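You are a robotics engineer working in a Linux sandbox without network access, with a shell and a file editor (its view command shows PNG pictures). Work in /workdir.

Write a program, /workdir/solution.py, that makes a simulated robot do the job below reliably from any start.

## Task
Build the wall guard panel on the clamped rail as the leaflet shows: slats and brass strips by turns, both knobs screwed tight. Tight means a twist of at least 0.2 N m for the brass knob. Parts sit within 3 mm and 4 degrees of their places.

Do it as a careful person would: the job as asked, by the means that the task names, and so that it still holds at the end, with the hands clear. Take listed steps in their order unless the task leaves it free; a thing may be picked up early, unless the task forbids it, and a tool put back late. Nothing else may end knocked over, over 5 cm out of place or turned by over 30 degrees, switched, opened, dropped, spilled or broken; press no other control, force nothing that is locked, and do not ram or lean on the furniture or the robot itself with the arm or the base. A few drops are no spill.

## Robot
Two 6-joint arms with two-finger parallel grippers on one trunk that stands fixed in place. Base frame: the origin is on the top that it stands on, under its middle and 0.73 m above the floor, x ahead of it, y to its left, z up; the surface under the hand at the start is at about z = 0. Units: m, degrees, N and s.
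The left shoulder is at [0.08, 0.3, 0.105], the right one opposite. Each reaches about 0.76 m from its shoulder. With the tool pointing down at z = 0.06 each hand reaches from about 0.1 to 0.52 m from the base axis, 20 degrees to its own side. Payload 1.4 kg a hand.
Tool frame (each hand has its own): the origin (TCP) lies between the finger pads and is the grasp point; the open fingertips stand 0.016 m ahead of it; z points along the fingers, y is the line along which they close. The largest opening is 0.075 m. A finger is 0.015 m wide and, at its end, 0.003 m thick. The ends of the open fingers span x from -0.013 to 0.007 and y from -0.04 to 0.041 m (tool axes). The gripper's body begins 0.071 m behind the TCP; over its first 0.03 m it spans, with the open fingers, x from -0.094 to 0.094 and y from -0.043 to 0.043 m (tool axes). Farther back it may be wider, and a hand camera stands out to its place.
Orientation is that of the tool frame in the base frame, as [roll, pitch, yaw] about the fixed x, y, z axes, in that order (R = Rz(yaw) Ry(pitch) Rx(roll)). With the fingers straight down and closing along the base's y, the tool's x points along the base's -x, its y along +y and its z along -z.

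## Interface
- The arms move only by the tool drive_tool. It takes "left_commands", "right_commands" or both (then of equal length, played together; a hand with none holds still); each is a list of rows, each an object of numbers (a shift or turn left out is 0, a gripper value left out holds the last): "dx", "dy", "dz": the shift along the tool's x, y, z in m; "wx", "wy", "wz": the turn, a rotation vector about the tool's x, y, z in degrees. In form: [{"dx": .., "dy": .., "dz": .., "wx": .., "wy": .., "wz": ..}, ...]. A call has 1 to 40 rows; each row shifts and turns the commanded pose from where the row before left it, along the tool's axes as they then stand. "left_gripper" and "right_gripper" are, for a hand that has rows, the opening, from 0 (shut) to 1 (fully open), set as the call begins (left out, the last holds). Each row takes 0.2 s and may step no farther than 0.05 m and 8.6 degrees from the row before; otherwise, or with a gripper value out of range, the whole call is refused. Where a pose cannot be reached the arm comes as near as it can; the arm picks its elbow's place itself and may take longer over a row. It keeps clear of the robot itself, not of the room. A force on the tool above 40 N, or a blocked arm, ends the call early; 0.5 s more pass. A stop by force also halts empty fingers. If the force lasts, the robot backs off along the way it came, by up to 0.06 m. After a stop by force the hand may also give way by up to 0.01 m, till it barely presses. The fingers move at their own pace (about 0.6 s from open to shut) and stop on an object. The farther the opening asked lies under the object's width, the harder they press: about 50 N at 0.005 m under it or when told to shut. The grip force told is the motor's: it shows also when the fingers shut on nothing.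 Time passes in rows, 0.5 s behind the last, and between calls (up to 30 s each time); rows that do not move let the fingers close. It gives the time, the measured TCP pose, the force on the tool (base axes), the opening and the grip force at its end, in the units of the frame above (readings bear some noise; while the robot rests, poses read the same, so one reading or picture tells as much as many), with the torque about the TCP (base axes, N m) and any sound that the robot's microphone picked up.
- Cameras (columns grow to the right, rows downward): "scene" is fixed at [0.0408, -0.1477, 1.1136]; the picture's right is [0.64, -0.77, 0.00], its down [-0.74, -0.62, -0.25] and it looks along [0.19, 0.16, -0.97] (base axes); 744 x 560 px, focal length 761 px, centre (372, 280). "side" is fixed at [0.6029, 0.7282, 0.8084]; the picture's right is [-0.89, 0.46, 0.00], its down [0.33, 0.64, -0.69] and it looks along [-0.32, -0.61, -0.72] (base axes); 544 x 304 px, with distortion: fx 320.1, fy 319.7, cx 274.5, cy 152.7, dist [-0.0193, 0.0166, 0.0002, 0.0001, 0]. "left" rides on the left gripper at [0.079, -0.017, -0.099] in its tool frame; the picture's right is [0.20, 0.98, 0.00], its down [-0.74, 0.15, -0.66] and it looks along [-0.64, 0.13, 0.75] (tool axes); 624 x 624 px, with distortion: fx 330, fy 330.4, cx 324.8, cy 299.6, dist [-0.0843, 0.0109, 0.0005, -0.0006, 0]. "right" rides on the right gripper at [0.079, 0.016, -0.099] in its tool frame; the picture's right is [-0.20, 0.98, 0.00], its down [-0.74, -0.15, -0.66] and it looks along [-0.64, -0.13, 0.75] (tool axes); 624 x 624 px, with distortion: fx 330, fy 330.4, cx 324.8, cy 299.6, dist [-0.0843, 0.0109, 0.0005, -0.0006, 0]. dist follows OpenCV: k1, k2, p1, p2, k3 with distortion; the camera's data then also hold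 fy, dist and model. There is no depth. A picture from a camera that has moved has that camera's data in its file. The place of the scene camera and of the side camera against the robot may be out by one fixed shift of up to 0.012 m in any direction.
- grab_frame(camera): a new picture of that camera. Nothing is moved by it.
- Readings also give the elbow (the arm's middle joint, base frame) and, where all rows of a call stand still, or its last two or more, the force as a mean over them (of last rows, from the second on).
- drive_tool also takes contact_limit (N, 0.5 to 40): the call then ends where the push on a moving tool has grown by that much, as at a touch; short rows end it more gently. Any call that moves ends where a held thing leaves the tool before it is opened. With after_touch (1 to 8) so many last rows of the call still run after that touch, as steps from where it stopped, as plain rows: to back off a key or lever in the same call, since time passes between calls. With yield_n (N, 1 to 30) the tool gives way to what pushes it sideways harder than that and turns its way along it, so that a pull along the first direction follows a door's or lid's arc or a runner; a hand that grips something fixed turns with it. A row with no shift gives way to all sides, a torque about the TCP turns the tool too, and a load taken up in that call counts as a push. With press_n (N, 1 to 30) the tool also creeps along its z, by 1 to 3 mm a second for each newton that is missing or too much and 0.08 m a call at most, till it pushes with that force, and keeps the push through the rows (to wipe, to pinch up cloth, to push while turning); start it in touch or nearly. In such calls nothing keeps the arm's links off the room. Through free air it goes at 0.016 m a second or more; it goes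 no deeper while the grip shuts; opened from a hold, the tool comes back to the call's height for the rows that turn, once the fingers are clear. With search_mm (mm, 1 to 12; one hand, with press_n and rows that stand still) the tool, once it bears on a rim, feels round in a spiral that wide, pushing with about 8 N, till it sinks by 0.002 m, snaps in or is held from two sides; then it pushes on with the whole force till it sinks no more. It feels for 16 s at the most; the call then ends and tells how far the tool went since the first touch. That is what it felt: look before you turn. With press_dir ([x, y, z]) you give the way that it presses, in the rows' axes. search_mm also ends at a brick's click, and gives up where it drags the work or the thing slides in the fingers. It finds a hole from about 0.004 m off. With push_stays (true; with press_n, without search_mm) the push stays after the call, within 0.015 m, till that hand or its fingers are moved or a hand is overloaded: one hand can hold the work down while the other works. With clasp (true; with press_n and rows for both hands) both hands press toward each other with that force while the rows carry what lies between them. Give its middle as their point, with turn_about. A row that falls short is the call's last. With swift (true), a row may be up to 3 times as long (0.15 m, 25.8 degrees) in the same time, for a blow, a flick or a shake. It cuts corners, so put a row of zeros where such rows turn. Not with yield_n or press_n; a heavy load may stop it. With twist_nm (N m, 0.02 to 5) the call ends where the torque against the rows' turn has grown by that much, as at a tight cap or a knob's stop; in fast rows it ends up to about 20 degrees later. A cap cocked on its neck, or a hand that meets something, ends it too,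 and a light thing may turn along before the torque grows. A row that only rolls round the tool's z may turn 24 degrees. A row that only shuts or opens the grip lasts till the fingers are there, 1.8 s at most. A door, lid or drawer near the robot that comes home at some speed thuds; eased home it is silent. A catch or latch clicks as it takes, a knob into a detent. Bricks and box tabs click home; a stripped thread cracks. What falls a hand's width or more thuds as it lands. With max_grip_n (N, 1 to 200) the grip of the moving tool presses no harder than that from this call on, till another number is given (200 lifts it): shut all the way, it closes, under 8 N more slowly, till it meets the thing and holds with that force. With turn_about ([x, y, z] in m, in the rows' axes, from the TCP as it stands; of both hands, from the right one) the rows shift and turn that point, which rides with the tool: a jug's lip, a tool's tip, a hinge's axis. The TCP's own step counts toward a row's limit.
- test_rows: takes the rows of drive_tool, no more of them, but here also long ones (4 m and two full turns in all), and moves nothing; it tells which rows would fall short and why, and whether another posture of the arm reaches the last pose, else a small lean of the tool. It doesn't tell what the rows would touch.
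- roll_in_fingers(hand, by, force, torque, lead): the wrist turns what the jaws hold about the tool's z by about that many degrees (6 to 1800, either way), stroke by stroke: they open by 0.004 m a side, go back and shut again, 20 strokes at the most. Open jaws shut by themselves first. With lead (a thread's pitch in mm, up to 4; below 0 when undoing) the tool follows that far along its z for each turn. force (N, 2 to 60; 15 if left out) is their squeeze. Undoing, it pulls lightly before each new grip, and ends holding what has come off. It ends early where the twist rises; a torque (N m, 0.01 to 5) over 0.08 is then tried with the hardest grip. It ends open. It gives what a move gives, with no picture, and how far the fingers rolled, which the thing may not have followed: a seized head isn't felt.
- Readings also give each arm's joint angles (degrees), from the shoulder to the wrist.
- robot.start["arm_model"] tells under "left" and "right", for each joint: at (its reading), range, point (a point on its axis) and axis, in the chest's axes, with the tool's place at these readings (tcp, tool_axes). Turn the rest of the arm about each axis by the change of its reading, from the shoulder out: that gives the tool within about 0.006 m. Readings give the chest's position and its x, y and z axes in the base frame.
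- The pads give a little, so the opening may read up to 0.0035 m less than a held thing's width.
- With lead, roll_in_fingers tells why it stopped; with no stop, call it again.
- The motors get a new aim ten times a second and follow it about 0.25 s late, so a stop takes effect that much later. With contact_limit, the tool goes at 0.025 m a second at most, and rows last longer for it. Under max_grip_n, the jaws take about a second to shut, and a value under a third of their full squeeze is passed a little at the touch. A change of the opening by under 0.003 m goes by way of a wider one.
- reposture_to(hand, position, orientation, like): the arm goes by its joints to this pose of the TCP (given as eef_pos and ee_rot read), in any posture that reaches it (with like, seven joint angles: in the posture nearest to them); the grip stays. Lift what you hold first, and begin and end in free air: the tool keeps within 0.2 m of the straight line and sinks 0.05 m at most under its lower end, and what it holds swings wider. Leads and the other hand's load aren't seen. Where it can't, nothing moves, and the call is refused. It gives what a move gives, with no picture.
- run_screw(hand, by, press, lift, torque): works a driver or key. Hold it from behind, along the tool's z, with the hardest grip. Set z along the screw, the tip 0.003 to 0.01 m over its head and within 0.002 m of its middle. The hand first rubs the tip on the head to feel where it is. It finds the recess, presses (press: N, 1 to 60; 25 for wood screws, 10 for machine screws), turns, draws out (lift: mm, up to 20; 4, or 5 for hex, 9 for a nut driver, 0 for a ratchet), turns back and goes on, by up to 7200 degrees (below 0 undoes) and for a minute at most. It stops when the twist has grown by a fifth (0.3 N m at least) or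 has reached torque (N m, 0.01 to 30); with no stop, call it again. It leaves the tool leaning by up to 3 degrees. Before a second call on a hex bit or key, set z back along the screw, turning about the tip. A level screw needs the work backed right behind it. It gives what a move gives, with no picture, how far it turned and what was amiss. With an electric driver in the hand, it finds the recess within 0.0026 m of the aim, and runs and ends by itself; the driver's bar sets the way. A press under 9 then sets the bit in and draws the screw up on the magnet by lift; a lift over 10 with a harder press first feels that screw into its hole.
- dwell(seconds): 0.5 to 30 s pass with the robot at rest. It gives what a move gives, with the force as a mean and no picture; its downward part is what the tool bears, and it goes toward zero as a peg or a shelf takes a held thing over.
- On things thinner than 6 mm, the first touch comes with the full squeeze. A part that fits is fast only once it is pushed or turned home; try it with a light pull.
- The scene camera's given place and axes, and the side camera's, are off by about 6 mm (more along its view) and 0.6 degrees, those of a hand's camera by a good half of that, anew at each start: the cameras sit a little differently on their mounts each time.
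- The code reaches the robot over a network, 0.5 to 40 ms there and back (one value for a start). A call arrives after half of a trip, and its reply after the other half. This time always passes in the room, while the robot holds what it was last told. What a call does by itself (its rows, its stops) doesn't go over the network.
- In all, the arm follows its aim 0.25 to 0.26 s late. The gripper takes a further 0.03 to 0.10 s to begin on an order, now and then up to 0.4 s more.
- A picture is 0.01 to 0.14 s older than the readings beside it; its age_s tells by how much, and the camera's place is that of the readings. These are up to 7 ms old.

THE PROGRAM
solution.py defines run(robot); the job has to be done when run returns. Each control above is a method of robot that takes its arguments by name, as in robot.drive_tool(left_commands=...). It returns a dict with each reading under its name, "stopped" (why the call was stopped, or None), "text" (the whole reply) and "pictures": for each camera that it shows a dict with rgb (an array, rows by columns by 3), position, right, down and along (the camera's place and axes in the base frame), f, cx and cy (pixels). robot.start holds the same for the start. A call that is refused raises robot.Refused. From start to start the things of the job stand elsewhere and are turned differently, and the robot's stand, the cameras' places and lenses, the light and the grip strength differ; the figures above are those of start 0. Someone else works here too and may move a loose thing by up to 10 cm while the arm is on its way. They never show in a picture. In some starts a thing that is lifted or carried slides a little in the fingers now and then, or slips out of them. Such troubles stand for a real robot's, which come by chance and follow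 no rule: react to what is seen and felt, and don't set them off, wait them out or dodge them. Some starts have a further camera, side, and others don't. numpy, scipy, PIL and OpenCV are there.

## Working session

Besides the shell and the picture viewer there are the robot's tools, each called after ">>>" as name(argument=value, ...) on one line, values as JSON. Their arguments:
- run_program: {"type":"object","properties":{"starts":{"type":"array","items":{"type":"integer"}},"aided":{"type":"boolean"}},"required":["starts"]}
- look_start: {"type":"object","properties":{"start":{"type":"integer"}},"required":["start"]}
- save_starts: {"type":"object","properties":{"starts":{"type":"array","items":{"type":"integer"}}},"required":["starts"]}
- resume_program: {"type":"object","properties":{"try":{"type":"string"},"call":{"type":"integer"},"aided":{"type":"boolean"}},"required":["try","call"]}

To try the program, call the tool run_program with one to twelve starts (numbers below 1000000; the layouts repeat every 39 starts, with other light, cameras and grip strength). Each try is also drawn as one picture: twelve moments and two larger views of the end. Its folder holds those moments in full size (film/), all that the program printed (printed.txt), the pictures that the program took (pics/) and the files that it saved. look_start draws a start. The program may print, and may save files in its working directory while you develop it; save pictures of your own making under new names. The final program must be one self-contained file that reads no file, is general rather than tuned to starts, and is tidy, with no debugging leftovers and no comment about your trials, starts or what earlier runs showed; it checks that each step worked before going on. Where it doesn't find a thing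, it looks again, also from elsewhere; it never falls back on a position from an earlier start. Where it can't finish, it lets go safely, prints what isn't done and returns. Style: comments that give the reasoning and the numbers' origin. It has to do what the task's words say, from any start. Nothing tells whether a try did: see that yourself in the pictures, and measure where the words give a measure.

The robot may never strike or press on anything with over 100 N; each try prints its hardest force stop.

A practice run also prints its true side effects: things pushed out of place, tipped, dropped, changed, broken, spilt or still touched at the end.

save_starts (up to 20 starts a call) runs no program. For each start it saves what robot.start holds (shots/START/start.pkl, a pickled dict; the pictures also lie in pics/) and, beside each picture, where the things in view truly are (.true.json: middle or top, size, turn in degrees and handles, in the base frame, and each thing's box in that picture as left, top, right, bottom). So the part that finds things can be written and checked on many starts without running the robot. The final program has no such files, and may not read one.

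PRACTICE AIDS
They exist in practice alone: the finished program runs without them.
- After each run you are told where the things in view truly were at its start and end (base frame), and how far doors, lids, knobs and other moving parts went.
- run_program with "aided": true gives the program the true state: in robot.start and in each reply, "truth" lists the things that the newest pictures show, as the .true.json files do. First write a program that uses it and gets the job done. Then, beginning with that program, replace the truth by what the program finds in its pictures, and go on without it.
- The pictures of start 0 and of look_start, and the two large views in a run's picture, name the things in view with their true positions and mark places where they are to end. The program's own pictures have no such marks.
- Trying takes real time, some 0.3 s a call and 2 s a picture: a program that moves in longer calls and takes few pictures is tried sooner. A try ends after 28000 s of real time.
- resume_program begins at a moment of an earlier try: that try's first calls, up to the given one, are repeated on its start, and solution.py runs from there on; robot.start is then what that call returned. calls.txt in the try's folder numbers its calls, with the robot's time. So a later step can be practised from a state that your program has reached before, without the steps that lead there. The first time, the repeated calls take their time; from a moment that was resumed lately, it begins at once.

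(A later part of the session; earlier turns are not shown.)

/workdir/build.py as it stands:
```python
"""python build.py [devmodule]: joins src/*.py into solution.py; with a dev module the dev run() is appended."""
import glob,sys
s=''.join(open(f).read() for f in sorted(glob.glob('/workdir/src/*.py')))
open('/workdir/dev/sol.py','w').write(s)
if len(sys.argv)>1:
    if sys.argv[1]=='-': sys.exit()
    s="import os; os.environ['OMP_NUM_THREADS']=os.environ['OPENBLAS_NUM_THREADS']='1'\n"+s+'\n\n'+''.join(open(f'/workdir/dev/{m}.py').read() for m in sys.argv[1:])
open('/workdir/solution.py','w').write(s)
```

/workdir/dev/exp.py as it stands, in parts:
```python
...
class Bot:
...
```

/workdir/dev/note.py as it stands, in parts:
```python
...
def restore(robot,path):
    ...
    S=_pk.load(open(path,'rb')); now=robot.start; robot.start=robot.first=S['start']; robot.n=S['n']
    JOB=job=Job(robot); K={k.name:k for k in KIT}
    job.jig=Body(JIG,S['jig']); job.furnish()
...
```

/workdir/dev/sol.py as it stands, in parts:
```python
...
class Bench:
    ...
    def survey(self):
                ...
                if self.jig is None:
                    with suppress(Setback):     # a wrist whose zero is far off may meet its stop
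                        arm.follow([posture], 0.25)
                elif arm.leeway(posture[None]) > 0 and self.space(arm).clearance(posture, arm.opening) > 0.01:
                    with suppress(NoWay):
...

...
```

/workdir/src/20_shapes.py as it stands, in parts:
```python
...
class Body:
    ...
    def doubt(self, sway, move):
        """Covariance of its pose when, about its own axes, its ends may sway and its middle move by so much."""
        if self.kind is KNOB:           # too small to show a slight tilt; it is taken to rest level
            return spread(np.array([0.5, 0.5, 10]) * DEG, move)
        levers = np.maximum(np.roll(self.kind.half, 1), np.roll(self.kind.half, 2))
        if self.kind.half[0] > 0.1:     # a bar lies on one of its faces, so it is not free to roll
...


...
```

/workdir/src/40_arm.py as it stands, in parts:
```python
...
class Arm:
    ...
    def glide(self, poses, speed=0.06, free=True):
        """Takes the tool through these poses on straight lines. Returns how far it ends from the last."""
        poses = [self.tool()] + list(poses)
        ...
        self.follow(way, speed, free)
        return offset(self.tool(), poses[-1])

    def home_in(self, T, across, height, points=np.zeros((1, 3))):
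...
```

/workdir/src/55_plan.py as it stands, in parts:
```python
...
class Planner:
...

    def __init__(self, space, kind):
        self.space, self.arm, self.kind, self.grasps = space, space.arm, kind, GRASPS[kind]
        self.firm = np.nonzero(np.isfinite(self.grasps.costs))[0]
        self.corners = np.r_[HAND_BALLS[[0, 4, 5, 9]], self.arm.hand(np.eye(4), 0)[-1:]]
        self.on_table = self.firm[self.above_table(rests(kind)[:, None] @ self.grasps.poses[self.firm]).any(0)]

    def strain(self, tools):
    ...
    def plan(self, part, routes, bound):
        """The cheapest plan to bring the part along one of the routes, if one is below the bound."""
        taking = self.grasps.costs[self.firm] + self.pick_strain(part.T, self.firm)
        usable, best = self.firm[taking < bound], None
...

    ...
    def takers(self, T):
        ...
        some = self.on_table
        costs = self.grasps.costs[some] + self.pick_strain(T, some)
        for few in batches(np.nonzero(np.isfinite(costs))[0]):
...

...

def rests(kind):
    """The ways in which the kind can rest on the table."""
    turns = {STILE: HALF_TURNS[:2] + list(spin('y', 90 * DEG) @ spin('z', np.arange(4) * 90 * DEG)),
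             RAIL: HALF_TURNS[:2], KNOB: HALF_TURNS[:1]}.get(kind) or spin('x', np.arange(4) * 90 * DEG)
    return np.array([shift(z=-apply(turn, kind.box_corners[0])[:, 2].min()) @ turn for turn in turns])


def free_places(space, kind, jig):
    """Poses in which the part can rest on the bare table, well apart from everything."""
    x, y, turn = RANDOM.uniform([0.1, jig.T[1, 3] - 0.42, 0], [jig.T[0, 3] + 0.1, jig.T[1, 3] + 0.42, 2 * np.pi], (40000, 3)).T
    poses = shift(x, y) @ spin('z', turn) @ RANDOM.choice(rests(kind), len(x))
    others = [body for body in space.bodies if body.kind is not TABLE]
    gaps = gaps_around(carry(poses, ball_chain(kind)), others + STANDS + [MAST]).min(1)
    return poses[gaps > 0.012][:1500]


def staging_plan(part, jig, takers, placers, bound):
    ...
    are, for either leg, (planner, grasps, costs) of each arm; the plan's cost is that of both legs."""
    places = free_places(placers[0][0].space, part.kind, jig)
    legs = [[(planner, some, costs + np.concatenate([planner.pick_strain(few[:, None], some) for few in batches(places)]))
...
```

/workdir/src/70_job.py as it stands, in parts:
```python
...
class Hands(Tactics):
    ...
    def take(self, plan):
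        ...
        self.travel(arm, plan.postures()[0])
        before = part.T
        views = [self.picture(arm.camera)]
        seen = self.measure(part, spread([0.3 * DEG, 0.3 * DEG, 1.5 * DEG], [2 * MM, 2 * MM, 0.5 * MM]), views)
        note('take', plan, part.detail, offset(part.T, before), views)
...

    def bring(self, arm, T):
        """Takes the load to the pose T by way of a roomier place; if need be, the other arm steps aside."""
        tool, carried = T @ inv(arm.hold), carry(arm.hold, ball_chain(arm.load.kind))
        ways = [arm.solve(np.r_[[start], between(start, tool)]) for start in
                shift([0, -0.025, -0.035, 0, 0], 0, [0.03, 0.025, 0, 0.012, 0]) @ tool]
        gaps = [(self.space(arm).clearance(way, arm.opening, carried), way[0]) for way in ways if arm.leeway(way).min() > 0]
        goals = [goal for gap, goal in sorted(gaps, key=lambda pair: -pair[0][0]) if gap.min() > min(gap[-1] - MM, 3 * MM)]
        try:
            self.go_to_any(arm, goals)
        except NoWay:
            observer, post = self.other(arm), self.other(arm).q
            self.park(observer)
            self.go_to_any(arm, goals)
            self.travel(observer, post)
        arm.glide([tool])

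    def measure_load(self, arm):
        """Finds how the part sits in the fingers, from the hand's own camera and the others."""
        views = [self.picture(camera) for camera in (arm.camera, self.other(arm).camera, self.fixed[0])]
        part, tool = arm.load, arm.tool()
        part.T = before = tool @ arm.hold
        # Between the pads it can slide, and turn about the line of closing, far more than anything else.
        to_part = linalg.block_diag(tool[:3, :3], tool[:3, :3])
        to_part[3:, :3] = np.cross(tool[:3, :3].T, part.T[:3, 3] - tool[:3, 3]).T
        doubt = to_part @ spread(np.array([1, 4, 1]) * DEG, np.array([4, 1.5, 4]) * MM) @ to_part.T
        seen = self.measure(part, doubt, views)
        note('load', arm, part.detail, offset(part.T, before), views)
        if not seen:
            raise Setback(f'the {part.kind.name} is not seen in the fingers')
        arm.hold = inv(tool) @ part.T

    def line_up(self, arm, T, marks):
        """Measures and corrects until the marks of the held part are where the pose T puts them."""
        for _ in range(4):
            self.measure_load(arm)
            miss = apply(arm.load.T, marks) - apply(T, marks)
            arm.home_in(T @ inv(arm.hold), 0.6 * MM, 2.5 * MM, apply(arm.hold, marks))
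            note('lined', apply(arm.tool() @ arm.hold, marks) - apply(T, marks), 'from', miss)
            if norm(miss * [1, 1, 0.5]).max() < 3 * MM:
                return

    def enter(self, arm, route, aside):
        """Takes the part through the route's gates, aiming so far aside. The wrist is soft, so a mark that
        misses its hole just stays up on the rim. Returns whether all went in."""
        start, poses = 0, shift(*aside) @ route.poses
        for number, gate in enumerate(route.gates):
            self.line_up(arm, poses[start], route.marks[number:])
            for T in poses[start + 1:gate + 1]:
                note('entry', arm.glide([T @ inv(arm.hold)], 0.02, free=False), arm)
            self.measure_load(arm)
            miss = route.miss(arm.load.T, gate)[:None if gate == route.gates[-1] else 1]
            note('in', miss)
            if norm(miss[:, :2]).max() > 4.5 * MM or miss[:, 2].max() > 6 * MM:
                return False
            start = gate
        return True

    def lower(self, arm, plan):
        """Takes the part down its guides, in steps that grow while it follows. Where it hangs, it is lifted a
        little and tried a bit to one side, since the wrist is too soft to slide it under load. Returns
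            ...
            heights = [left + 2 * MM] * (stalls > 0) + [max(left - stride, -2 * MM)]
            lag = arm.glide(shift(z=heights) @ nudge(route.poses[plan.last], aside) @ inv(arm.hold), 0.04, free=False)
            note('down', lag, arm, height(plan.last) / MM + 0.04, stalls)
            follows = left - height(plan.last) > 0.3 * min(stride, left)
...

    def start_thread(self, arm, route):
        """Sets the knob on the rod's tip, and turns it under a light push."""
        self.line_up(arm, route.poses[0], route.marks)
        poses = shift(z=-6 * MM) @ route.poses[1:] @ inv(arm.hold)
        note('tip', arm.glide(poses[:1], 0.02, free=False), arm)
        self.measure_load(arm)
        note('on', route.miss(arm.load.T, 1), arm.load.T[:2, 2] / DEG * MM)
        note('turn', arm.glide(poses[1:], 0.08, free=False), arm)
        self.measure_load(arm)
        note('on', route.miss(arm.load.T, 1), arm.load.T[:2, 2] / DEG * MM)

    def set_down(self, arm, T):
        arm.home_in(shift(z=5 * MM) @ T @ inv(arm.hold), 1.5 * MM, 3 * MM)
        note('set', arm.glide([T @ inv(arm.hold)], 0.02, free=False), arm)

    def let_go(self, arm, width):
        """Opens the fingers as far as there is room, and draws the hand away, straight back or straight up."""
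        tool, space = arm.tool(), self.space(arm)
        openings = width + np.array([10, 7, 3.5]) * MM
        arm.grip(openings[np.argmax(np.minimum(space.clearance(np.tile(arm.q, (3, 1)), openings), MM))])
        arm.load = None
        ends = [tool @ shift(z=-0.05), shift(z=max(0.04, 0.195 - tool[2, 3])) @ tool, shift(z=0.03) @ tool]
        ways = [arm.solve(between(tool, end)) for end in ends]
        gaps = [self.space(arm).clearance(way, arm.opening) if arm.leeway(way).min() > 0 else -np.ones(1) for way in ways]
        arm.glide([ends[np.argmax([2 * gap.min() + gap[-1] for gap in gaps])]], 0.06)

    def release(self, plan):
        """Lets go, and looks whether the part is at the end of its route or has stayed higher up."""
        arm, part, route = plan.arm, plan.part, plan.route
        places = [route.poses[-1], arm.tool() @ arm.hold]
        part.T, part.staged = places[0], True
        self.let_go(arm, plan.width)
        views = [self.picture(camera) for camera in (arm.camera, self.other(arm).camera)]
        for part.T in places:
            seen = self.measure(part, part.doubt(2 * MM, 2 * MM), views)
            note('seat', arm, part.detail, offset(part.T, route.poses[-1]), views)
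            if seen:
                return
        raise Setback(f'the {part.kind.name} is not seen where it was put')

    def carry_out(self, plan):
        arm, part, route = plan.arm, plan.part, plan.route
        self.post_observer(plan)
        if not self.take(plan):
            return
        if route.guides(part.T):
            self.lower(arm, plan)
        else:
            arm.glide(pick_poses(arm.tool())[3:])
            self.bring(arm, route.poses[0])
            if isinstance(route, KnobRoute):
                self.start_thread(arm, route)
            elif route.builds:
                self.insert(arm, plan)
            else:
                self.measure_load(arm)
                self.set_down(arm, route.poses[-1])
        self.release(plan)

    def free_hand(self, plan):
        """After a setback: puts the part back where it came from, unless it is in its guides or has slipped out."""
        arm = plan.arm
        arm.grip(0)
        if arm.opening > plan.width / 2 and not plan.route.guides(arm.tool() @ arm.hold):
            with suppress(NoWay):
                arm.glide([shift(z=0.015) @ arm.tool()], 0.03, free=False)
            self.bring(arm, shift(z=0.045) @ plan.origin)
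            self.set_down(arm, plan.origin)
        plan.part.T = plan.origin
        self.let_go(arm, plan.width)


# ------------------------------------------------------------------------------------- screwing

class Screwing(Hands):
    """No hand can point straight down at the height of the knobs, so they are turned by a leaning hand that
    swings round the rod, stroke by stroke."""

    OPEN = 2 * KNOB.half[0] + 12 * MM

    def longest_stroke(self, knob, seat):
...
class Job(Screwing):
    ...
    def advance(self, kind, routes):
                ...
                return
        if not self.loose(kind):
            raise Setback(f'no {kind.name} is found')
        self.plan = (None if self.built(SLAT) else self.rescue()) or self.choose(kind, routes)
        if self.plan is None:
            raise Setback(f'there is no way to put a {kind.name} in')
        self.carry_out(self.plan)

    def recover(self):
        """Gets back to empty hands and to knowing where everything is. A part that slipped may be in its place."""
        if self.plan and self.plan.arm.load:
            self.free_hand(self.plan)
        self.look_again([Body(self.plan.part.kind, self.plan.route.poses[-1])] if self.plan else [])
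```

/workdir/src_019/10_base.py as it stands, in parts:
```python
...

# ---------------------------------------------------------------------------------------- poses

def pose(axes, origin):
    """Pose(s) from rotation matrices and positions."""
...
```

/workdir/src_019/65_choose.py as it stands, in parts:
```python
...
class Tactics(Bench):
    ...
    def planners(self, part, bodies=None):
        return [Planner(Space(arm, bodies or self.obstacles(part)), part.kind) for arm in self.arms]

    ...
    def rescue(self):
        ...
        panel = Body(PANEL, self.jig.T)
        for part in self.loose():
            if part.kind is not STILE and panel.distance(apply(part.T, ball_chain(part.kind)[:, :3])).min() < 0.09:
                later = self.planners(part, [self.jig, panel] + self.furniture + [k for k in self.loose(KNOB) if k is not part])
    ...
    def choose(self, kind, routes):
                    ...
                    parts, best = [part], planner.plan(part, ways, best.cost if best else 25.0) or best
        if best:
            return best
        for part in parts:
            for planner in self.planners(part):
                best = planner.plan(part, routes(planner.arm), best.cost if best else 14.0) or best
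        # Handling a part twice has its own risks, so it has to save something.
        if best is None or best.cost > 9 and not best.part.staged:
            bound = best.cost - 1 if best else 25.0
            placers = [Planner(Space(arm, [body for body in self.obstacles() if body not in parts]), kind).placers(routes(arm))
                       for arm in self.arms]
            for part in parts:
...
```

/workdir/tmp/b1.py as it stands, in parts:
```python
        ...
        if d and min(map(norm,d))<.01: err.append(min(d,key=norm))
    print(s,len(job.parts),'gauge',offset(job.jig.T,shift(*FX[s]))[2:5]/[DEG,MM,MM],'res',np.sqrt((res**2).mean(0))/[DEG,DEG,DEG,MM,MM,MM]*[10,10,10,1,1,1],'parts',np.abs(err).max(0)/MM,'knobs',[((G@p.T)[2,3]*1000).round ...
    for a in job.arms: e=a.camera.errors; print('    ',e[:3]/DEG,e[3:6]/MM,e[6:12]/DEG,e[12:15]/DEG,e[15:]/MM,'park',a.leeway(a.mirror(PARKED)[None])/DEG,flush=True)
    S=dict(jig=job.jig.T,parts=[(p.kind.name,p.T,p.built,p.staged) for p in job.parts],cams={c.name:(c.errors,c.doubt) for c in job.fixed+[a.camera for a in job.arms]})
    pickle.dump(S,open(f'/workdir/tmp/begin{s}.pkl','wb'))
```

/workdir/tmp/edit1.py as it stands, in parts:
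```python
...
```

```bash
cd /workdir && python - <<'E'
import sys; sys.path.insert(0,'/workdir/tmp')
from edit1 import *
sub('20_shapes.py',("""        if self.kind is KNOB:           # too small to show a slight tilt; it is taken to rest level
            return spread(np.array([0.5, 0.5, 10]) * DEG, move)
""",""))
E
sed -i "s/\[((G@p.T)\[2,3\]\*1000).round(1).item() for p in job.loose(KNOB)\]/[(((G@p.T)[2,3]*1000).round(1).item(),round(np.arccos(p.T[2,2])\/DEG)) for p in job.loose(KNOB)]/; s/^    for a in job.arms: e=a.camera.errors; print.*$//" tmp/b1.py; python build.py - && (timeout 570 python tmp/b1.py 7 38 17 19 3 21 > tmp/b1a.txt 2>&1 & timeout 570 python tmp/b1.py 4 24 36 20 25 33 > tmp/b1b.txt 2>&1; wait; cat tmp/b1a.txt tmp/b1b.txt | sed 's/gauge.*parts/parts/')
```

```text
7 15 parts [0.4 1.6 1.4] knobs [(16.6, 3), (16.6, 3)] [([0.91, 0.87], 0.83), ([0.92, 0.86], 0.83)] t49
38 15 parts [0.6 1.2 1. ] knobs [(16.1, 2), (9.2, 8)] [([1.0, 0.94], 0.88), ([1.02, 0.99], 0.95)] t52
17 15 parts [0.8 1.8 1.5] knobs [(9.7, 3), (9.5, 7)] [([1.02, 1.02], 0.92), ([0.95, 0.96], 0.92)] t54
19 15 parts [0.7 1.  1.3] knobs [(14.0, 28), (13.7, 25)] [([0.99, 0.92], 0.83), ([0.95, 0.85], 0.88)] t47
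3 15 parts [1.1 1.2 1.7] knobs [(16.0, 4), (9.3, 5)] [([0.99, 0.96], 0.84), ([0.99, 0.96], 0.9)] t39
21 14 parts [0.7 1.9 1.3] knobs [(16.4, 2)] [([1.03, 0.96], 0.87)] t57
4 15 parts [0.4 1.9 1. ] knobs [(9.9, 3), (9.6, 6)] [([1.03, 1.03], 0.93), ([0.98, 0.99], 0.92)] t54
24 15 parts [0.8 1.4 0.9] knobs [(9.9, 3), (10.0, 3)] [([1.02, 0.94], 0.89), ([1.01, 0.89], 0.86)] t73
36 15 parts [0.8 0.9 1.2] knobs [(10.1, 2), (9.3, 7)] [([1.01, 0.99], 0.88), ([0.98, 1.0], 0.93)] t48
20 15 parts [0.6 1.9 1.5] knobs [(10.2, 4), (16.5, 6)] [([1.01, 0.9], 0.87), ([0.94, 0.81], 0.84)] t44
25 15 parts [0.9 1.7 1.7] knobs [(16.3, 4), (16.6, 4)] [([1.01, 0.98], 0.87), ([1.04, 1.03], 0.92)] t36
33 15 parts [0.4 1.5 1. ] knobs [(10.0, 6), (16.1, 4)] [([1.02, 0.99], 0.89), ([1.01, 0.91], 0.89)] t50
```

```bash
cd /workdir && python - <<'E'
import sys; sys.path.insert(0,'/workdir/tmp')
from edit1 import *
sub('55_plan.py',
("""    def __init__(self, space, kind):
        self.space, self.arm, self.kind, self.grasps = space, space.arm, kind, GRASPS[kind]
        self.firm = np.nonzero(np.isfinite(self.grasps.costs))[0]
        self.corners = np.r_[HAND_BALLS[[0, 4, 5, 9]], self.arm.hand(np.eye(4), 0)[-1:]]
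        self.on_table = self.firm[self.above_table(rests(kind)[:, None] @ self.grasps.poses[self.firm]).any(0)]
""","""    def __init__(self, space, part):
        self.space, self.arm, self.kind, self.grasps = space, space.arm, part.kind, GRASPS[part.kind]
        # A grasp that went wrong, and those like it, are tried again only for want of others.
        self.costs = self.grasps.costs + sum(4 * np.exp(-(norm(offset(self.grasps.poses, grasp)[:, :3]) / (25 * DEG)) ** 2)
                                             for arm, grasp in part.mishaps if arm is self.arm)
        self.firm = np.nonzero(np.isfinite(self.costs))[0]
        self.corners = np.r_[HAND_BALLS[[0, 4, 5, 9]], self.arm.hand(np.eye(4), 0)[-1:]]
        self.on_table = self.firm[self.above_table(rests(part)[:, None] @ self.grasps.poses[self.firm]).any(0)]
"""),
("taking = self.grasps.costs[self.firm] +","taking = self.costs[self.firm] +"),
("costs = self.grasps.costs[some] + self.pick_strain(T, some)","costs = self.costs[some] + self.pick_strain(T, some)"),
("""def rests(kind):
    \"\"\"The ways in which the kind can rest on the table.\"\"\"
    turns = {STILE: HALF_TURNS[:2] + list(spin('y', 90 * DEG) @ spin('z', np.arange(4) * 90 * DEG)),
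             RAIL: HALF_TURNS[:2], KNOB: HALF_TURNS[:1]}.get(kind) or spin('x', np.arange(4) * 90 * DEG)
    return np.array([shift(z=-apply(turn, kind.box_corners[0])[:, 2].min()) @ turn for turn in turns])


def free_places(space, kind, jig):
""","""def rests(part):
    \"\"\"The ways in which the part can rest on the table. A knob is laid on its side only to turn it over.\"\"\"
    on_side = list(spin('y', 90 * DEG) @ spin('z', np.arange(4) * 90 * DEG))
    turns = {STILE: HALF_TURNS[:2] + on_side, RAIL: HALF_TURNS[:2], KNOB: on_side if part.T[2, 2] < -0.7 else HALF_TURNS[:1]}
    return np.array([shift(z=-apply(turn, part.kind.box_corners[0])[:, 2].min()) @ turn
                     for turn in turns.get(part.kind, spin('x', np.arange(4) * 90 * DEG))])


def free_places(space, part, jig):
"""),
("RANDOM.choice(rests(kind), len(x))","RANDOM.choice(rests(part), len(x))"),
("gaps = gaps_around(carry(poses, ball_chain(kind)), others","gaps = gaps_around(carry(poses, ball_chain(part.kind)), others"),
("free_places(placers[0][0].space, part.kind, jig)","free_places(placers[0][0].space, part, jig)"))

sub('65_choose.py',
("Planner(Space(arm, bodies or self.obstacles(part)), part.kind)","Planner(Space(arm, bodies or self.obstacles(part)), part)"),
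("""        for part in self.loose():
            if part.kind is not STILE and panel""","""        for part in self.loose():
            if part.kind is not STILE and not part.staged and panel"""),
("""        if best:
            return best
        for part in parts:
""","""        if best:
            return best
        # Anything else that lies on the work has to leave it first.
        for part in self.loose():
            if Body(PANEL, self.jig.T).distance(apply(part.T, ball_chain(part.kind)[:, :3])).min() < 5 * MM and not self.pinned(part):
                if part.kind is not kind:
                    return self.put_aside(part)
                parts = [part]
        for part in parts:
"""),
("""        if best is None or best.cost > 9 and not best.part.staged:
""","""        if parts and (best is None or best.cost > 9 and not best.part.staged):
"""),
("""if body not in parts]), kind).placers""","""if body not in parts]), parts[0]).placers"""))

cut('70_job.py','    def bring(self, arm, T):','    def line_up(self','''    def bring(self, arm, T):
        """Takes the load to a roomy place near the pose T, and measures it there, since it may have slid on the
        way. If need be, the other arm steps aside meanwhile."""
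        tool, carried = T @ inv(arm.hold), carry(arm.hold, ball_chain(arm.load.kind))
        ways = [arm.solve(np.r_[[start], between(start, tool)]) for start in
                shift([0, -0.025, -0.035, 0, 0], 0, [0.03, 0.025, 0, 0.015, 0]) @ tool]
        gaps = [(self.space(arm).clearance(way, arm.opening, carried), way[0]) for way in ways if arm.leeway(way).min() > 0]
        goals = [goal for gap, goal in sorted(gaps, key=lambda pair: -pair[0][0]) if gap.min() > min(gap[-1] - MM, 3 * MM)]
        try:
            self.go_to_any(arm, goals)
        except NoWay:
            observer, post = self.other(arm), self.other(arm).q
            self.park(observer)
            self.go_to_any(arm, goals)
            with suppress(NoWay):
                self.travel(observer, post)
        self.measure_load(arm)

    def measure_load(self, arm):
        """Finds how the part sits in the fingers, from the hand's own camera and the others."""
        views = [self.picture(camera) for camera in (arm.camera, self.other(arm).camera, self.fixed[0])]
        part, tool = arm.load, arm.tool()
        part.T = tool @ arm.hold
        before = part.T  # dev
        # Between the pads it can slide, and turn about the line of closing, far more than anything else.
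        to_part = linalg.block_diag(tool[:3, :3], tool[:3, :3])
        to_part[3:, :3] = np.cross(tool[:3, :3].T, part.T[:3, 3] - tool[:3, 3]).T
        doubt = to_part @ spread(np.array([1, 4, 1]) * DEG, np.array([4, 1.5, 4]) * MM) @ to_part.T
        seen = self.measure(part, doubt, views)
        note('load', arm, part.detail, offset(part.T, before), views)
        if not seen:
            raise Setback(f'the {part.kind.name} is not seen in the fingers')
        arm.hold = inv(tool) @ part.T

    def check_hold(self, plan):
        """If the part has slid in the fingers, the hand has another way to go, and that has to be free too."""
        arm, slid = plan.arm, offset(inv(plan.arm.hold), plan.grasp)
        if norm(slid[:3]) > 5 * DEG or norm(slid[3:]) > 5 * MM:
            q = arm.solve(plan.route.poses[:plan.last + 1] @ inv(arm.hold))
            if arm.leeway(q).min() < 0 or self.space(arm).clearance(q, plan.width + 3 * MM).min() < -1.5 * MM:
                raise Setback(f'the {plan.part.kind.name} has slid in the fingers')

''')
cut('70_job.py','    def line_up(self','    def lower(self','''    def line_up(self, arm, T, marks):
        """Moves and measures by turns until the marks of the held part are where the pose T puts them."""
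        for attempt in range(5):
            arm.home_in(T @ inv(arm.hold), 0.6 * MM, 2.5 * MM, apply(arm.hold, marks))
            if attempt and norm(miss * [1, 1, 0.5]).max() < 3 * MM:
                return
            self.measure_load(arm)
            miss = apply(arm.load.T, marks) - apply(T, marks)
            note('lined', miss)

    def enter(self, arm, route, aside):
        """Takes the part through the route's gates, aiming so far aside. The wrist is soft, so a mark that
        misses its hole just stays up on the rim. Returns whether all went in."""
        start, poses = 0, shift(*aside) @ route.poses
        for number, gate in enumerate(route.gates):
            self.line_up(arm, poses[start], route.marks[number:])
            for T in poses[start + 1:gate + 1]:
                arm.glide([T @ inv(arm.hold)], 0.02, free=False)
                note('entry', offset(arm.tool(), T @ inv(arm.hold)), arm)
            self.measure_load(arm)
            miss = route.miss(arm.load.T, gate)[:None if gate == route.gates[-1] else 1]
            note('in', miss)
            if norm(miss[:, :2]).max() > 4.5 * MM or miss[:, 2].max() > 6 * MM:
                return False
            start = gate
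        return True

''')
sub('70_job.py',
("""        for attempt in range(5):
            arm.home_in(T @ inv(arm.hold), 0.6 * MM, 2.5 * MM, apply(arm.hold, marks))
            if attempt and norm(miss * [1, 1, 0.5]).max() < 3 * MM:
                return
            self.measure_load(arm)
            miss = apply(arm.load.T, marks) - apply(T, marks)
            note('lined', miss)
""","""        miss = np.inf
        for _ in range(5):
            arm.home_in(T @ inv(arm.hold), 0.6 * MM, 2.5 * MM, apply(arm.hold, marks))
            if miss < 3 * MM:       # a correction so small needs no further look
                return
            self.measure_load(arm)
            miss = norm((apply(arm.load.T, marks) - apply(T, marks)) * [1, 1, 0.5]).max()
            note('lined', apply(arm.load.T, marks) - apply(T, marks))
"""),
("""            lag = arm.glide(shift(z=heights) @ nudge(route.poses[plan.last], aside) @ inv(arm.hold), 0.04, free=False)
            note('down', lag, arm,""","""            arm.glide(shift(z=heights) @ nudge(route.poses[plan.last], aside) @ inv(arm.hold), 0.04, free=False)
            note('down', offset(arm.tool(), shift(z=heights[-1]) @ route.poses[plan.last] @ inv(arm.hold)), arm,"""),
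("""        before = part.T
        views = [self.picture(arm.camera)]
""","""        before, views = part.T, [self.picture(arm.camera)]
"""))
cut('70_job.py','    def start_thread(self','    def release(self','''    def start_thread(self, arm, route):
        """Sets the knob on the rod's tip and turns it under a light push, until a light pull shows that it is fast."""
        for attempt in range(6):
            poses = shift(*RANDOM.normal(0, 0.3 * MM * attempt, 2)) @ route.poses
            self.line_up(arm, poses[0], route.marks)
            tools = shift(z=-(7 + 2 * attempt) * MM) @ poses[1:] @ inv(arm.hold)
            arm.glide(tools[:1], 0.02, free=False)
            note('tip', offset(arm.tool(), tools[0]), arm)
            self.measure_load(arm)  # dev
            note('on', route.miss(arm.load.T, 1), arm.load.T[:2, 2] / DEG * MM)
            arm.glide(tools[1:], 0.06, free=False)
            note('turn', offset(arm.tool(), tools[-1]), arm)
            self.measure_load(arm)  # dev
            note('on', route.miss(arm.load.T, 1), arm.load.T[:2, 2] / DEG * MM)
            low = arm.tool()
            arm.glide([shift(z=0.012) @ low], 0.02, free=False)
            note('pull', offset(arm.tool(), low), arm)
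            self.measure_load(arm)
            note('on', route.miss(arm.load.T, 1), arm.load.T[:2, 2] / DEG * MM)
            if route.miss(arm.load.T, 1)[0, 2] < 2 * MM:
                arm.glide([low], 0.02, free=False)
                return
        raise Setback('the knob does not take the thread')

    def set_down(self, arm, T):
        arm.home_in(shift(z=5 * MM) @ T @ inv(arm.hold), 1.5 * MM, 3 * MM)
        arm.glide([T @ inv(arm.hold)], 0.02, free=False)
        note('set', offset(arm.tool(), T @ inv(arm.hold)), arm)

    def let_go(self, arm, width):
        """Opens the fingers as far as there is room, and draws the hand away, straight back or straight up.
        The part may stay where it was held, as on the lower finger of a level hand, and must not be taken along."""
        tool, space = arm.tool(), self.space(arm)
        openings = width + np.array([10, 7, 3.5]) * MM
        arm.grip(openings[np.argmax(np.minimum(space.clearance(np.tile(arm.q, (3, 1)), openings), MM))])
        if arm.load:
            space.bodies += [arm.load, Body(arm.load.kind, tool @ arm.hold)]
        arm.load = None
        ends = [tool @ shift(z=-0.05), tool @ shift(z=-0.03), shift(z=max(0.04, 0.195 - tool[2, 3])) @ tool, shift(z=0.03) @ tool]
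        ways = [arm.solve(between(tool, end)) for end in ends]
        gaps = [space.clearance(way, arm.opening) - (arm.leeway(way).min() < -DEG) for way in ways]
        with suppress(NoWay):
            arm.glide([ends[np.argmax([4 * gap.min() + gap[-1] for gap in gaps])]], 0.06)

''')
cut('70_job.py','    def carry_out(self, plan):','# ------------------------------------------------------------------------------------- screwing','''    def carry_out(self, plan):
        arm, part, route = plan.arm, plan.part, plan.route
        self.post_observer(plan)
        if not self.take(plan):
            return
        if route.guides(part.T):
            self.lower(arm, plan)
        else:
            arm.glide(pick_poses(arm.tool())[3:])
            self.bring(arm, route.poses[0])
            self.check_hold(plan)
            if isinstance(route, KnobRoute):
                self.start_thread(arm, route)
            elif route.builds:
                self.insert(arm, plan)
            else:
                self.set_down(arm, route.poses[-1])
        self.release(plan)

    def resting_place(self, arm, origin):
        """Where the load can be set down as it is now held: where it came from, or else on the nearest bare spot.
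        If it has turned in the fingers so that the hand is in the way, it has to drop the last bit."""
        space = Space(arm, self.obstacles(arm.load))
        places = free_places(space, arm.load, self.jig)
        places = np.r_[[origin], places[np.argsort(norm(places[:, :3, 3] - arm.tool()[:3, 3]))]]
        for drop in np.array([0, 5, 12, 30, 70]) * MM:
            q = arm.solve(pick_poses(shift(z=drop) @ places @ inv(arm.hold)))
            for k in np.nonzero(arm.leeway(q).min(1) > 2 * DEG)[0][:200]:
                if space.clearance(q[k], arm.opening + 8 * MM).min() > 0:
                    return shift(z=drop) @ places[k]
        raise NoWay(f'the {arm.name} arm finds no place for the {arm.load.kind.name}')

    def free_hand(self, plan):
        """After a setback: sets the part down, unless it is in its guides or has slipped out."""
        arm, part = plan.arm, plan.part
        arm.grip(0)
        part.T = arm.tool() @ arm.hold
        if arm.opening < min(part.kind.half):
            part.T, arm.load = plan.origin, None
        elif not plan.route.guides(part.T):
            with suppress(NoWay):
                arm.glide([shift(z=0.015) @ arm.tool()], 0.03, free=False)
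            with suppress(Setback):
                self.measure_load(arm)
            place = self.resting_place(arm, plan.origin)
            with suppress(NotSeen):
                self.bring(arm, shift(z=0.02) @ place)
            self.set_down(arm, place)
            part.T = place
        self.let_go(arm, arm.opening + PAD_GIVE)


''')
sub('70_job.py',
("raise Setback(f'the {part.kind.name} is not seen in the fingers')","raise NotSeen(f'the {part.kind.name} is not seen in the fingers')"),
("""            with suppress(Setback):
                self.measure_load(arm)
""","""            with suppress(NotSeen):
                self.measure_load(arm)
"""),
("""        if not self.loose(kind):
            raise Setback(f'no {kind.name} is found')
        self.plan = (None if self.built(SLAT) else self.rescue()) or self.choose(kind, routes)
        if self.plan is None:
            raise Setback(f'there is no way to put a {kind.name} in')
        self.carry_out(self.plan)
""","""        if not self.loose(kind):
            raise Setback(f'no {kind.name} is found')
        # A knob's tilt is seen to about 5 degrees; one that leans on an edge is tilted by more than 8.
        for knob in self.loose(KNOB):
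            if knob.T[2, 2] > np.cos(8.5 * DEG):
                knob.T = shift(*knob.T[:3, 3])
        self.plan = (self.rescue() if len(self.built(*KIT)) < 3 else None) or self.choose(kind, routes)
        if self.plan is None:
            raise Setback(f'there is no way to put a {kind.name} in')
        self.plan.part.mishaps.append((self.plan.arm, self.plan.grasp))     # struck out below if all goes well
        self.carry_out(self.plan)
        self.plan.part.mishaps, self.plan = [], None
"""),
("""        self.look_again([Body(self.plan.part.kind, self.plan.route.poses[-1])] if self.plan else [])
""","""        self.look_again([Body(self.plan.part.kind, self.plan.route.poses[-1])] if self.plan else [])
        self.plan = None

    def work(self):
        \"\"\"Goes through the steps. After a setback, and whenever five moves in a row have got nowhere, it clears
        its hands and looks at everything again. Returns whether all is done.\"\"\"
        upset, fruitless = False, 0
        while fruitless < 14:
            count = len(self.built(*KIT))
            try:
                if upset:
                    self.recover()
                    snapshot(self)  # dev
                step = self.next_step()
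                if step is None:
                    return True
                self.advance(*step)
                snapshot(self)  # dev
                upset = False
            except (Setback, self.robot.Refused) as setback:
                print('Setback:', setback)
                upset = True
                self.on_setback()  # dev
            fruitless = 0 if len(self.built(*KIT)) > count else fruitless + 1
            upset = upset or fruitless % 6 == 5
        return False
"""))
sub('10_base.py',("""

# ---------------------------------------------------------------------------------------- poses""","""

class NotSeen(Setback):
    \"\"\"The pictures do not show a part where it should be.\"\"\"


# ---------------------------------------------------------------------------------------- poses"""))
sub('40_arm.py',("Returns how far it ends from the last.","") ,("        return offset(self.tool(), poses[-1])\n",""))
sub('40_arm.py',('on straight lines. """','on straight lines."""'))
E
cat > dev/x2.py <<'E'
def _experiment(self,arm,stroke,twist):
    arm.grip(0,20)
    for k in range(1,9):
        arm.follow(stroke[k:k+1],0.02,False); note('tight',k,str(twist()),offset(arm.tool(),arm.tool(stroke[k])),arm)
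        if abs(twist())>.45: break
Screwing.experiment=_experiment
class Enough(Exception): pass
class Dev(Job):
    setbacks=0; limit=3; mode='full'
    def on_setback(s):
        print('   at',s.robot.n); s.robot.save(); s.setbacks+=1
        if s.setbacks>s.limit: raise Enough
    def next_step(s):
        s.robot.save(); step=Job.next_step(s)
        if step and s.mode=='bars' and step[0] is KNOB: return None
        if step and s.mode=='short' and step[0] is SLAT:
            if not s.built(RAIL): return RAIL,lambda arm:rail_routes(s.jig,arm.side)
            if not s.built(KNOB): return KNOB,lambda arm:knob_routes(s.jig,1)+knob_routes(s.jig,-1)
            return None
        return step
def run(robot):
    global JOB
    import sys,resource
    sys.stdout=_Tee()
    robot=Recorder(robot); start=int(os.getcwd().split('start')[-1].split('_')[0])
    try:
        if robot.now>0: job=restore(robot,RESUME)
        else:
            JOB=job=Dev(robot); job.begin(); snapshot(job)
        job.mode=MODES.get(start,MODE); job.limit=LIMIT
        print('DONE' if job.work() else 'GAVE UP')
    except Enough: pass
    finally: robot.save(); print('END',robot.n,robot.now,robot.npic,round(_tm.process_time()),resource.getrusage(0).ru_maxrss//1000,'MB'); sys.stdout=sys.stdout.out
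MODES={}; MODE='short'; LIMIT=1
RESUME='/workdir/runs/018_start19/snap130.pkl'
E
sed -i 's/JOB=job=Job(robot); K=/JOB=job=Dev(robot); K=/' dev/note.py
cat > tmp/p1.py <<'E'
import sys; sys.path.insert(0,'/workdir/dev')
from lab import *
sol.note=lambda *a:None
def setup(s):
    arms,jig,room,P=world(s)
    J=Job.__new__(Job); J.arms,J.jig,J.furniture,J.parts=arms,jig,room,P
    if os.path.exists(f'/workdir/tmp/begin{s}.pkl'):
        S=pickle.load(open(f'/workdir/tmp/begin{s}.pkl','rb')); K={k.name:k for k in KIT}
        J.jig=Body(JIG,S['jig']); J.furnish(); J.parts=[Body(K[n],T) for n,T,_,_ in S['parts']]
        for a in arms: a.camera.errors=S['cams'][a.name][0]
    else:
        for t in truth(s):
            if t['name']=='brass knob':
                for b in P:
                    if b.kind is KNOB and norm(b.T[:3,3]-t['centre'])<.002:
                        side=np.sign(t['centre'][0]-FX[s][0]+.115) if t['centre'][0]-FX[s][0]<-.07 else np.sign(t['centre'][0]-FX[s][0])
                        b.T=shift(*t['centre'])@spin('y',side*t['tilt']*DEG)
    return J
if __name__=='__main__':
  for s in map(int,sys.argv[1:]):
    J=setup(s); t0=time.process_time(); o=[]
    def carry_out(p):
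        o.append(describe(p) if p.route.builds else '{%s %s %s}'%(p.part.kind.name,((p.part.T[:3,3]-J.jig.T[:3,3])/MM).round(),describe(p)))
        p.part.T=p.route.poses[-1]; p.part.staged=True
    J.carry_out=carry_out; J.look_again=lambda:None
    def screw(k):
        a,q=J.longest_stroke(k,shift(z=RAIL_TOP-k.T[2,3])@pose(J.jig.T[:3,:3],k.T[:3,3])); o.append(f'<{a.name[0]}{4*len(q)-4} t{np.arccos(-a.tool(q[0])[2,2])/DEG:.0f}>')
    J.screw=screw
    for _ in range(45):
        step=J.next_step()
        if not step: break
        try: J.advance(*step)
        except Setback as e:
            o.append(f'!!{e}'); L=J.loose(step[0]); b=L[0] if L else Body(step[0],np.eye(4)); b.T=step[1](J.arms[0])[0].poses[-1]
            if not L: J.parts.append(b)
    else: o.append('!!LOOP')
    short=lambda t:t if t[0] in '{!<' or float(t[1:].split('(')[0])>6.5 or 'fall' in t and int(t.split('fall')[1][:-1])>9 else t.split('(')[0]
    print(s,np.round(FX[s],2),' '.join(map(short,o)),f't{time.process_time()-t0:.0f}',flush=True)
E
python build.py - && (timeout 560 python tmp/p1.py 19 7 4 24 14 > tmp/p1a.txt 2>&1 & timeout 560 python tmp/p1.py 17 36 38 1 27 > tmp/p1b.txt 2>&1; wait; cat tmp/p1a.txt tmp/p1b.txt)
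```

```text
19 [ 0.32 -0.06] r1.0 l1.2 l3.7 r4.9 l3.7 r5.0 l3.7 r4.5 l3.1 r4.1 l3.3 r4.1 l3.9 l2.3 <l116 t40> r2.9 <r120 t40> t23
7 [ 0.42 -0.02] {stile [ 48. -69.  31.] r2.0(t32/45 u3 w36)} l1.0 r1.0 l4.5 {brass strip [ -13. -345.   11.] r9.5(t1/0 u0 w10)} r7.0(t40/40 u62 w10 fall3) l4.6 r9.0(t35/35 u50 w10 fall40) l4.4 r6.1(t35/35 u45 w10 fall13) l2.6 r4.9 l3.0 r6.5 r3.6 l2.4 <l124 t50> r2.8 <r116 t40> t68
4 [ 0.42 -0.02] l1.1 l1.9 r4.5 r7.6(t45/45 u62 w10) l4.9 r8.3(t45/45 u62 w10) l4.9 r6.2(t40/40 u45 w10 fall18) l2.6 r4.2 l4.1 {brass strip [  -1. -375.    5.] r7.1(t5/0 u0 w10)} l4.2 r4.1 l3.0 <l124 t50> r3.3 <r124 t50> t33
24 [0.32 0.04] {slat [ -1. 169.   4.] l6.7(t0/0 u40 w18)} l1.0 r2.6 l2.8 r5.2 l2.8 r5.2 l3.2 r5.2 l3.2 r3.6 l4.2 r4.2 l2.8 l2.8 <l108 t30> r3.0 <r120 t40> t22
14 [0.32 0.04] r1.0 r1.0 l2.7 r5.2 l2.7 r5.2 l2.7 r5.2 l2.5 r3.5 l2.4 r3.2 r2.6 l2.9 <l108 t30> r3.0 <r120 t40> t24
17 [ 0.42 -0.06] {brass strip [ -40. -162.    4.] r9.0(t6/5 u72 w12)} l1.0 {stile [  68. -429.   76.] r1.9(t40/40 u9 w28)} r1.0 l4.4 l5.3(t0/90 u0 w12 fall24) {slat [-20. 206.  14.] l5.4(t0/0 u0 w10)} r3.5 {brass strip [ -21. -244.   11.] r8.2(t4/0 u0 w10)} r5.7 l5.5(t40/40 u47 w10 fall32) r6.6(t45/45 u40 w10 fall18) l2.6 r4.4 l3.8 r3.7 r5.1 r3.0 <r124 t50> l3.3 <l120 t50> t104
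36 [0.38 0.04] l1.0 l1.0 l3.1 r7.1(t40/40 u62 w10 fall3) l3.1 r8.3(t45/45 u62 w10) l3.1 r5.9(t30/30 u43 w10 fall13) l2.9 r3.8 l3.1 {brass strip [  41. -408.    5.] r6.4(t6/0 u0 w10)} l3.3 l2.9 r2.9 <r124 t50> l3.2 <l120 t40> t33
38 [ 0.42 -0.02] {knob [ 40. 104.   9.] l6.4(t10/10 u1 w26)} r1.0 {stile [43. 33. 75.] r1.9(t55/55 u2 w36)} l1.0 l3.2 r7.6(t45/45 u62 w10) l4.9 r8.3(t45/45 u62 w10) l4.9 r6.2(t40/40 u46 w10 fall13) l3.1 r3.9 l3.6 r6.9(t35/35 u27 w10) {top rail [-188.   50.    9.] r5.6(t1/0 u0 w32)} r3.5 l2.9 <l124 t50> r3.1 <r116 t40> t41
1 [ 0.42 -0.02] l1.1 {stile [-214. -306.   76.] l1.9(t65/65 u5 w28)} l1.0 l4.0 r5.8 l4.5 r4.8 l4.5 r5.9 l2.6 r3.9 r3.1 r3.9 r3.7 l2.5 <l124 t50> r3.0 <r116 t40> t23
27 [0.42 0.04] l1.0 r1.0 l2.9 r8.2(t45/45 u62 w10) l2.9 r8.2(t45/45 u62 w10) l3.7 r5.8 l3.5 r4.9 l4.2 {brass strip [ -99. -405.    6.] r6.5(t0/0 u0 w10)} l3.9 l3.9 l2.6 <l116 t40> r3.0 <r120 t50> t25
```

```bash
cd /workdir && grep -E '^ +(8[0-9]|9[0-9]) ' runs/019_start38/notes.txt | cut -c1-150 | head -8; cat > tmp/t5.py <<'E'
import sys; sys.path.insert(0,'/workdir/dev'); sys.path.insert(0,'/workdir/tmp')
from lab import *
np.set_printoptions(precision=1,suppress=True,linewidth=220)
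sol.note=lambda t,*a:print('   ',t,*[x/[DEG,DEG,DEG,MM,MM,MM] if isinstance(x,np.ndarray) and x.shape==(6,) else x for x in a if not isinstance(x,(list,Arm))])
def old(run,snap,call,s):
    job,log=state(run,snap,call); S=pickle.load(open(f'/workdir/tmp/begin{s}.pkl','rb')); G=S['jig']@inv(job.jig.T)
    for p in job.parts: p.T=G@p.T
    job.jig.T=S['jig']; job.furnish()
    for c in job.fixed+[a.camera for a in job.arms]: c.errors,c.doubt=S['cams'][c.name]
    return job,load(run)
job,log=old('019_start38',max(int(f.split('snap')[1][:-4]) for f in glob.glob('/workdir/runs/019_start38/snap*') if int(f.split('snap')[1][:-4])<96),93,38)
g=[i for i in range(96) if log[i][1].get('left_gripper',1)==0 or log[i][1].get('right_gripper',1)==0][-1]; a=job.arms['right_gripper' in log[g][1]]
a.read(log[g][2]); a.load=min(job.loose(STILE),key=lambda p:norm(p.T[:3,3]-a.tool()[:3,3])); a.hold=inv(a.tool())@a.load.T; a.read(log[93][2])
class R:
    def grab_frame(camera): return {'pictures':{camera:rgb([log[i][2]['pictures'][camera] for i in (94,95,96) if camera in log[i][2]['pictures']][0])}}
job.robot=R; job.measure_load(a)
job,log=old('019_start17',544,548,17)
for a in job.arms:
    a.follow=lambda w,*k,**kw:setattr(a,'reading',a.believed(w[-1])); t=time.process_time()
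    print(a.q/DEG,job.space(a).clearance(a.q,a.opening),a.leeway(a.q[None])/DEG)
    try: job.park(a)
    except NoWay as e: print(e)
    print(time.process_time()-t)
from p1 import setup
for s in (24,7):
    J=setup(s)
    for arm in J.arms: arm.reading=arm.believed(arm.mirror(PARKED))
    def carry_out(p):
        a=p.arm; t=time.process_time(); a.reading=a.believed(p.postures()[4]); a.load=p.part; a.hold=inv(p.grasp); a.opening=p.width; W=[a.q]
        def follow(w,*k,**kw): W.append(w[-1]); a.reading=a.believed(w[-1])
        a.follow=follow; J.measure_load=lambda a:None
        try: J.bring(a,p.route.poses[0])
        except NoWay as e: print(e)
        P=a.tool(np.concatenate([np.linspace(x,y,10) for x,y in zip(W,W[1:]+W[-1:])]))[:,:3,3]
        print(p.part.kind.name,describe(p),len(W)-1,'len',round(norm(np.diff(P,axis=0)).sum()/MM),'lo',P.min(0)/MM,'hi',P.max(0)/MM,f't{time.process_time()-t:.1f}',flush=True)
        a.load=None; a.reading=a.believed(a.mirror(PARKED)); p.part.T=p.route.poses[-1]; p.part.staged=True
    J.carry_out=carry_out; J.screw=J.look_again=lambda *a:None
    while step:=J.next_step(): J.advance(*step)
E
timeout 570 python tmp/t5.py
```

```text
  83  222s take  stile [ -72. -147.   76.] r1.0(t60/60 u2 w36 fall0) 0.92/207 e0.00/0 [ 0.2  0.1 -0.1 -0.2  0.  -0.2] r1.4
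  89  233s grip  r w35.3 g57 F[ 0.4 -0.3  0.9] T[ 1 -5  2]
  96  247s load  r w35.3 g57 F[-4.3  1.2  1.7] T[-3 38 -1] 0.76/587 e0.00/0 [-0.3  0.6  0.5 -4.3  0.9 -7.1] r0.5 l0.5 s3.1
  97  250s RELAX [-0.3  0.7 -0.2] [-3.4  1.2  0.3]
    wide 0.39155428984179574 0.8614543905723098 0.93/580 e0.91/48 [ -0.1   0.8   0.2  -3.8   1.2 -21.5]
    load 0.93/580 e0.91/48 [ -0.1   0.8   0.2  -3.8   1.2 -21.5]
[ -66.6   60.9   46.    21.6   -9.2 -111.4] 0.03 [6.1]
the left arm finds no free way
15.394121185000001
[ 33.8  19.   89.1  53.2 -44.2 -49.5] 0.023016340043785718 [31.1]
0.30676446500000054
slat l6.7(t0/0 u40 w18) 3 len 369 lo [143.3 199.7  64. ] hi [362.3 471.3  90. ] t0.3
stile l1.0(t65/65 u5 w36) 3 len 292 lo [289.4 -90.3 119.4] hi [395.6  40.  286.5] t0.3
stile r2.6(t65/65 u2 w36) 3 len 379 lo [ 58.7  70.7 125.3] hi [318.2 159.7 291.6] t0.3
slat l2.8(t28/25 u48 w10 fall3) 3 len 451 lo [299.9 -10.6  69.2] hi [354.1 278.9 263.4] t0.2
brass strip r5.2(t33/30 u53 w10 fall3) 4 len 430 lo [ 300.  -179.2   68.7] hi [369.6  82.9 265. ] t0.3
slat l2.8(t28/25 u48 w10 fall3) 4 len 455 lo [299.9 -10.   68.9] hi [394.1 315.  272.1] t0.4
brass strip r5.2(t33/30 u53 w10 fall3) 3 len 455 lo [ 300.  -208.3   68.5] hi [363.4  82.9 279. ] t0.4
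slat l3.2(t28/25 u47 w10) 3 len 500 lo [299.9  -8.2  72.1] hi [381.9 355.1 268.6] t0.3
brass strip r5.2(t33/30 u53 w10 fall3) 4 len 461 lo [ 300.  -282.4   68.3] hi [352.7  82.9 261.4] t0.4
slat l3.2(t28/25 u31 w10) 3 len 614 lo [282.8   7.8  66.3] hi [420.2 419.8 265.2] t0.3
brass strip r3.6(t33/30 u15 w10) 4 len 386 lo [ 282.9 -244.7   71. ] hi [352.3  15.4 259.2] t0.4
slat l4.2(t90/90 u0 w18 fall9) 5 len 729 lo [145.7  27.7  65. ] hi [433.6 431.4 249.5] t0.4
brass strip r4.2(t28/25 u10 w10) 3 len 523 lo [ 283.9 -366.    66.2] hi [377.3  40.6 269.7] t0.5
top rail l2.8(t33/30 u1 w32) 2 len 267 lo [143.3 -18.6  64.7] hi [299.9  43.3 260.6] t0.2
knob l2.8(t35/35 u1 w26) 4 len 319 lo [244.2 -74.6  65.1] hi [292.1 160.6 254.6] t0.6
knob r3.0(t35/35 u1 w26) 3 len 283 lo [ 242.5 -101.3   65. ] hi [297.7  82.4 254.6] t0.7
stile r2.0(t45/45 u3 w36) 2 len 254 lo [ 264.4 -184.    82.5] hi [465.2 -78.9 152.2] t0.2
stile l1.0(t60/60 u2 w36) 2 len 386 lo [ 262.2 -182.9  124. ] hi [390.3 110.2 315.5] t0.3
stile r1.0(t60/60 u2 w36) 2 len 428 lo [ 222.4 -139.8  124.7] hi [388.5 185.1 315.5] t0.3
slat l4.5(t48/45 u62 w10) 3 len 460 lo [396.5 -69.8  69.7] hi [475.4 265.  273.5] t0.4
brass strip r9.5(t0/0 u0 w10) 1 len 174 lo [ 251.1 -359.7   70.1] hi [ 408.1 -303.7  100.7] t0.0
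brass strip r7.0(t43/40 u62 w10 fall3) 3 len 387 lo [ 256.4 -249.    63.8] hi [397.2  41.4 232.5] t0.3
slat l4.6(t48/45 u62 w10) 4 len 462 lo [328.9 -69.8  69.3] hi [455.9 222.3 232.6] t0.4
brass strip r9.0(t38/35 u50 w10 fall40) 3 len 338 lo [ 342.  -257.4   68.8] hi [396.4 -70.4 262.9] t0.3
slat l4.4(t90/90 u0 w18 fall9) 4 len 648 lo [378.1 -18.6  64.1] hi [550.8 382.  296.6] t0.4
brass strip r6.1(t38/35 u45 w10 fall13) 3 len 362 lo [ 346.7 -293.9   70.1] hi [415.3 -65.3 262.8] t0.3
slat l2.6(t43/40 u47 w10 fall3) 3 len 379 lo [348.   38.5  67.4] hi [404.6 303.  255.5] t0.3
brass strip r4.9(t38/35 u21 w10 fall3) 4 len 510 lo [ 396.7 -414.9   65.2] hi [467.1 -38.2 267.9] t0.2
slat l3.0(t43/40 u18 w10) 4 len 413 lo [372.6   9.2  64.6] hi [448.9 220.3 264.7] t0.3
brass strip r6.5(t38/35 u57 w10) 5 len 352 lo [ 359.8 -220.6   64.3] hi [410.6 -77.3 265.4] t0.3
top rail r3.6(t43/40 u1 w32) 1 len 345 lo [136.6 -25.1  63.6] hi [396.8  27.4 259. ] t0.0
knob l2.4(t35/35 u2 w26) 3 len 265 lo [306.2 -37.6  69.3] hi [391.4 111.5 252.1] t0.2
knob r2.8(t40/40 u1 w26) 3 len 262 lo [ 302.8 -151.6   70.9] hi [393.5  -8.5 253.8] t0.2
```

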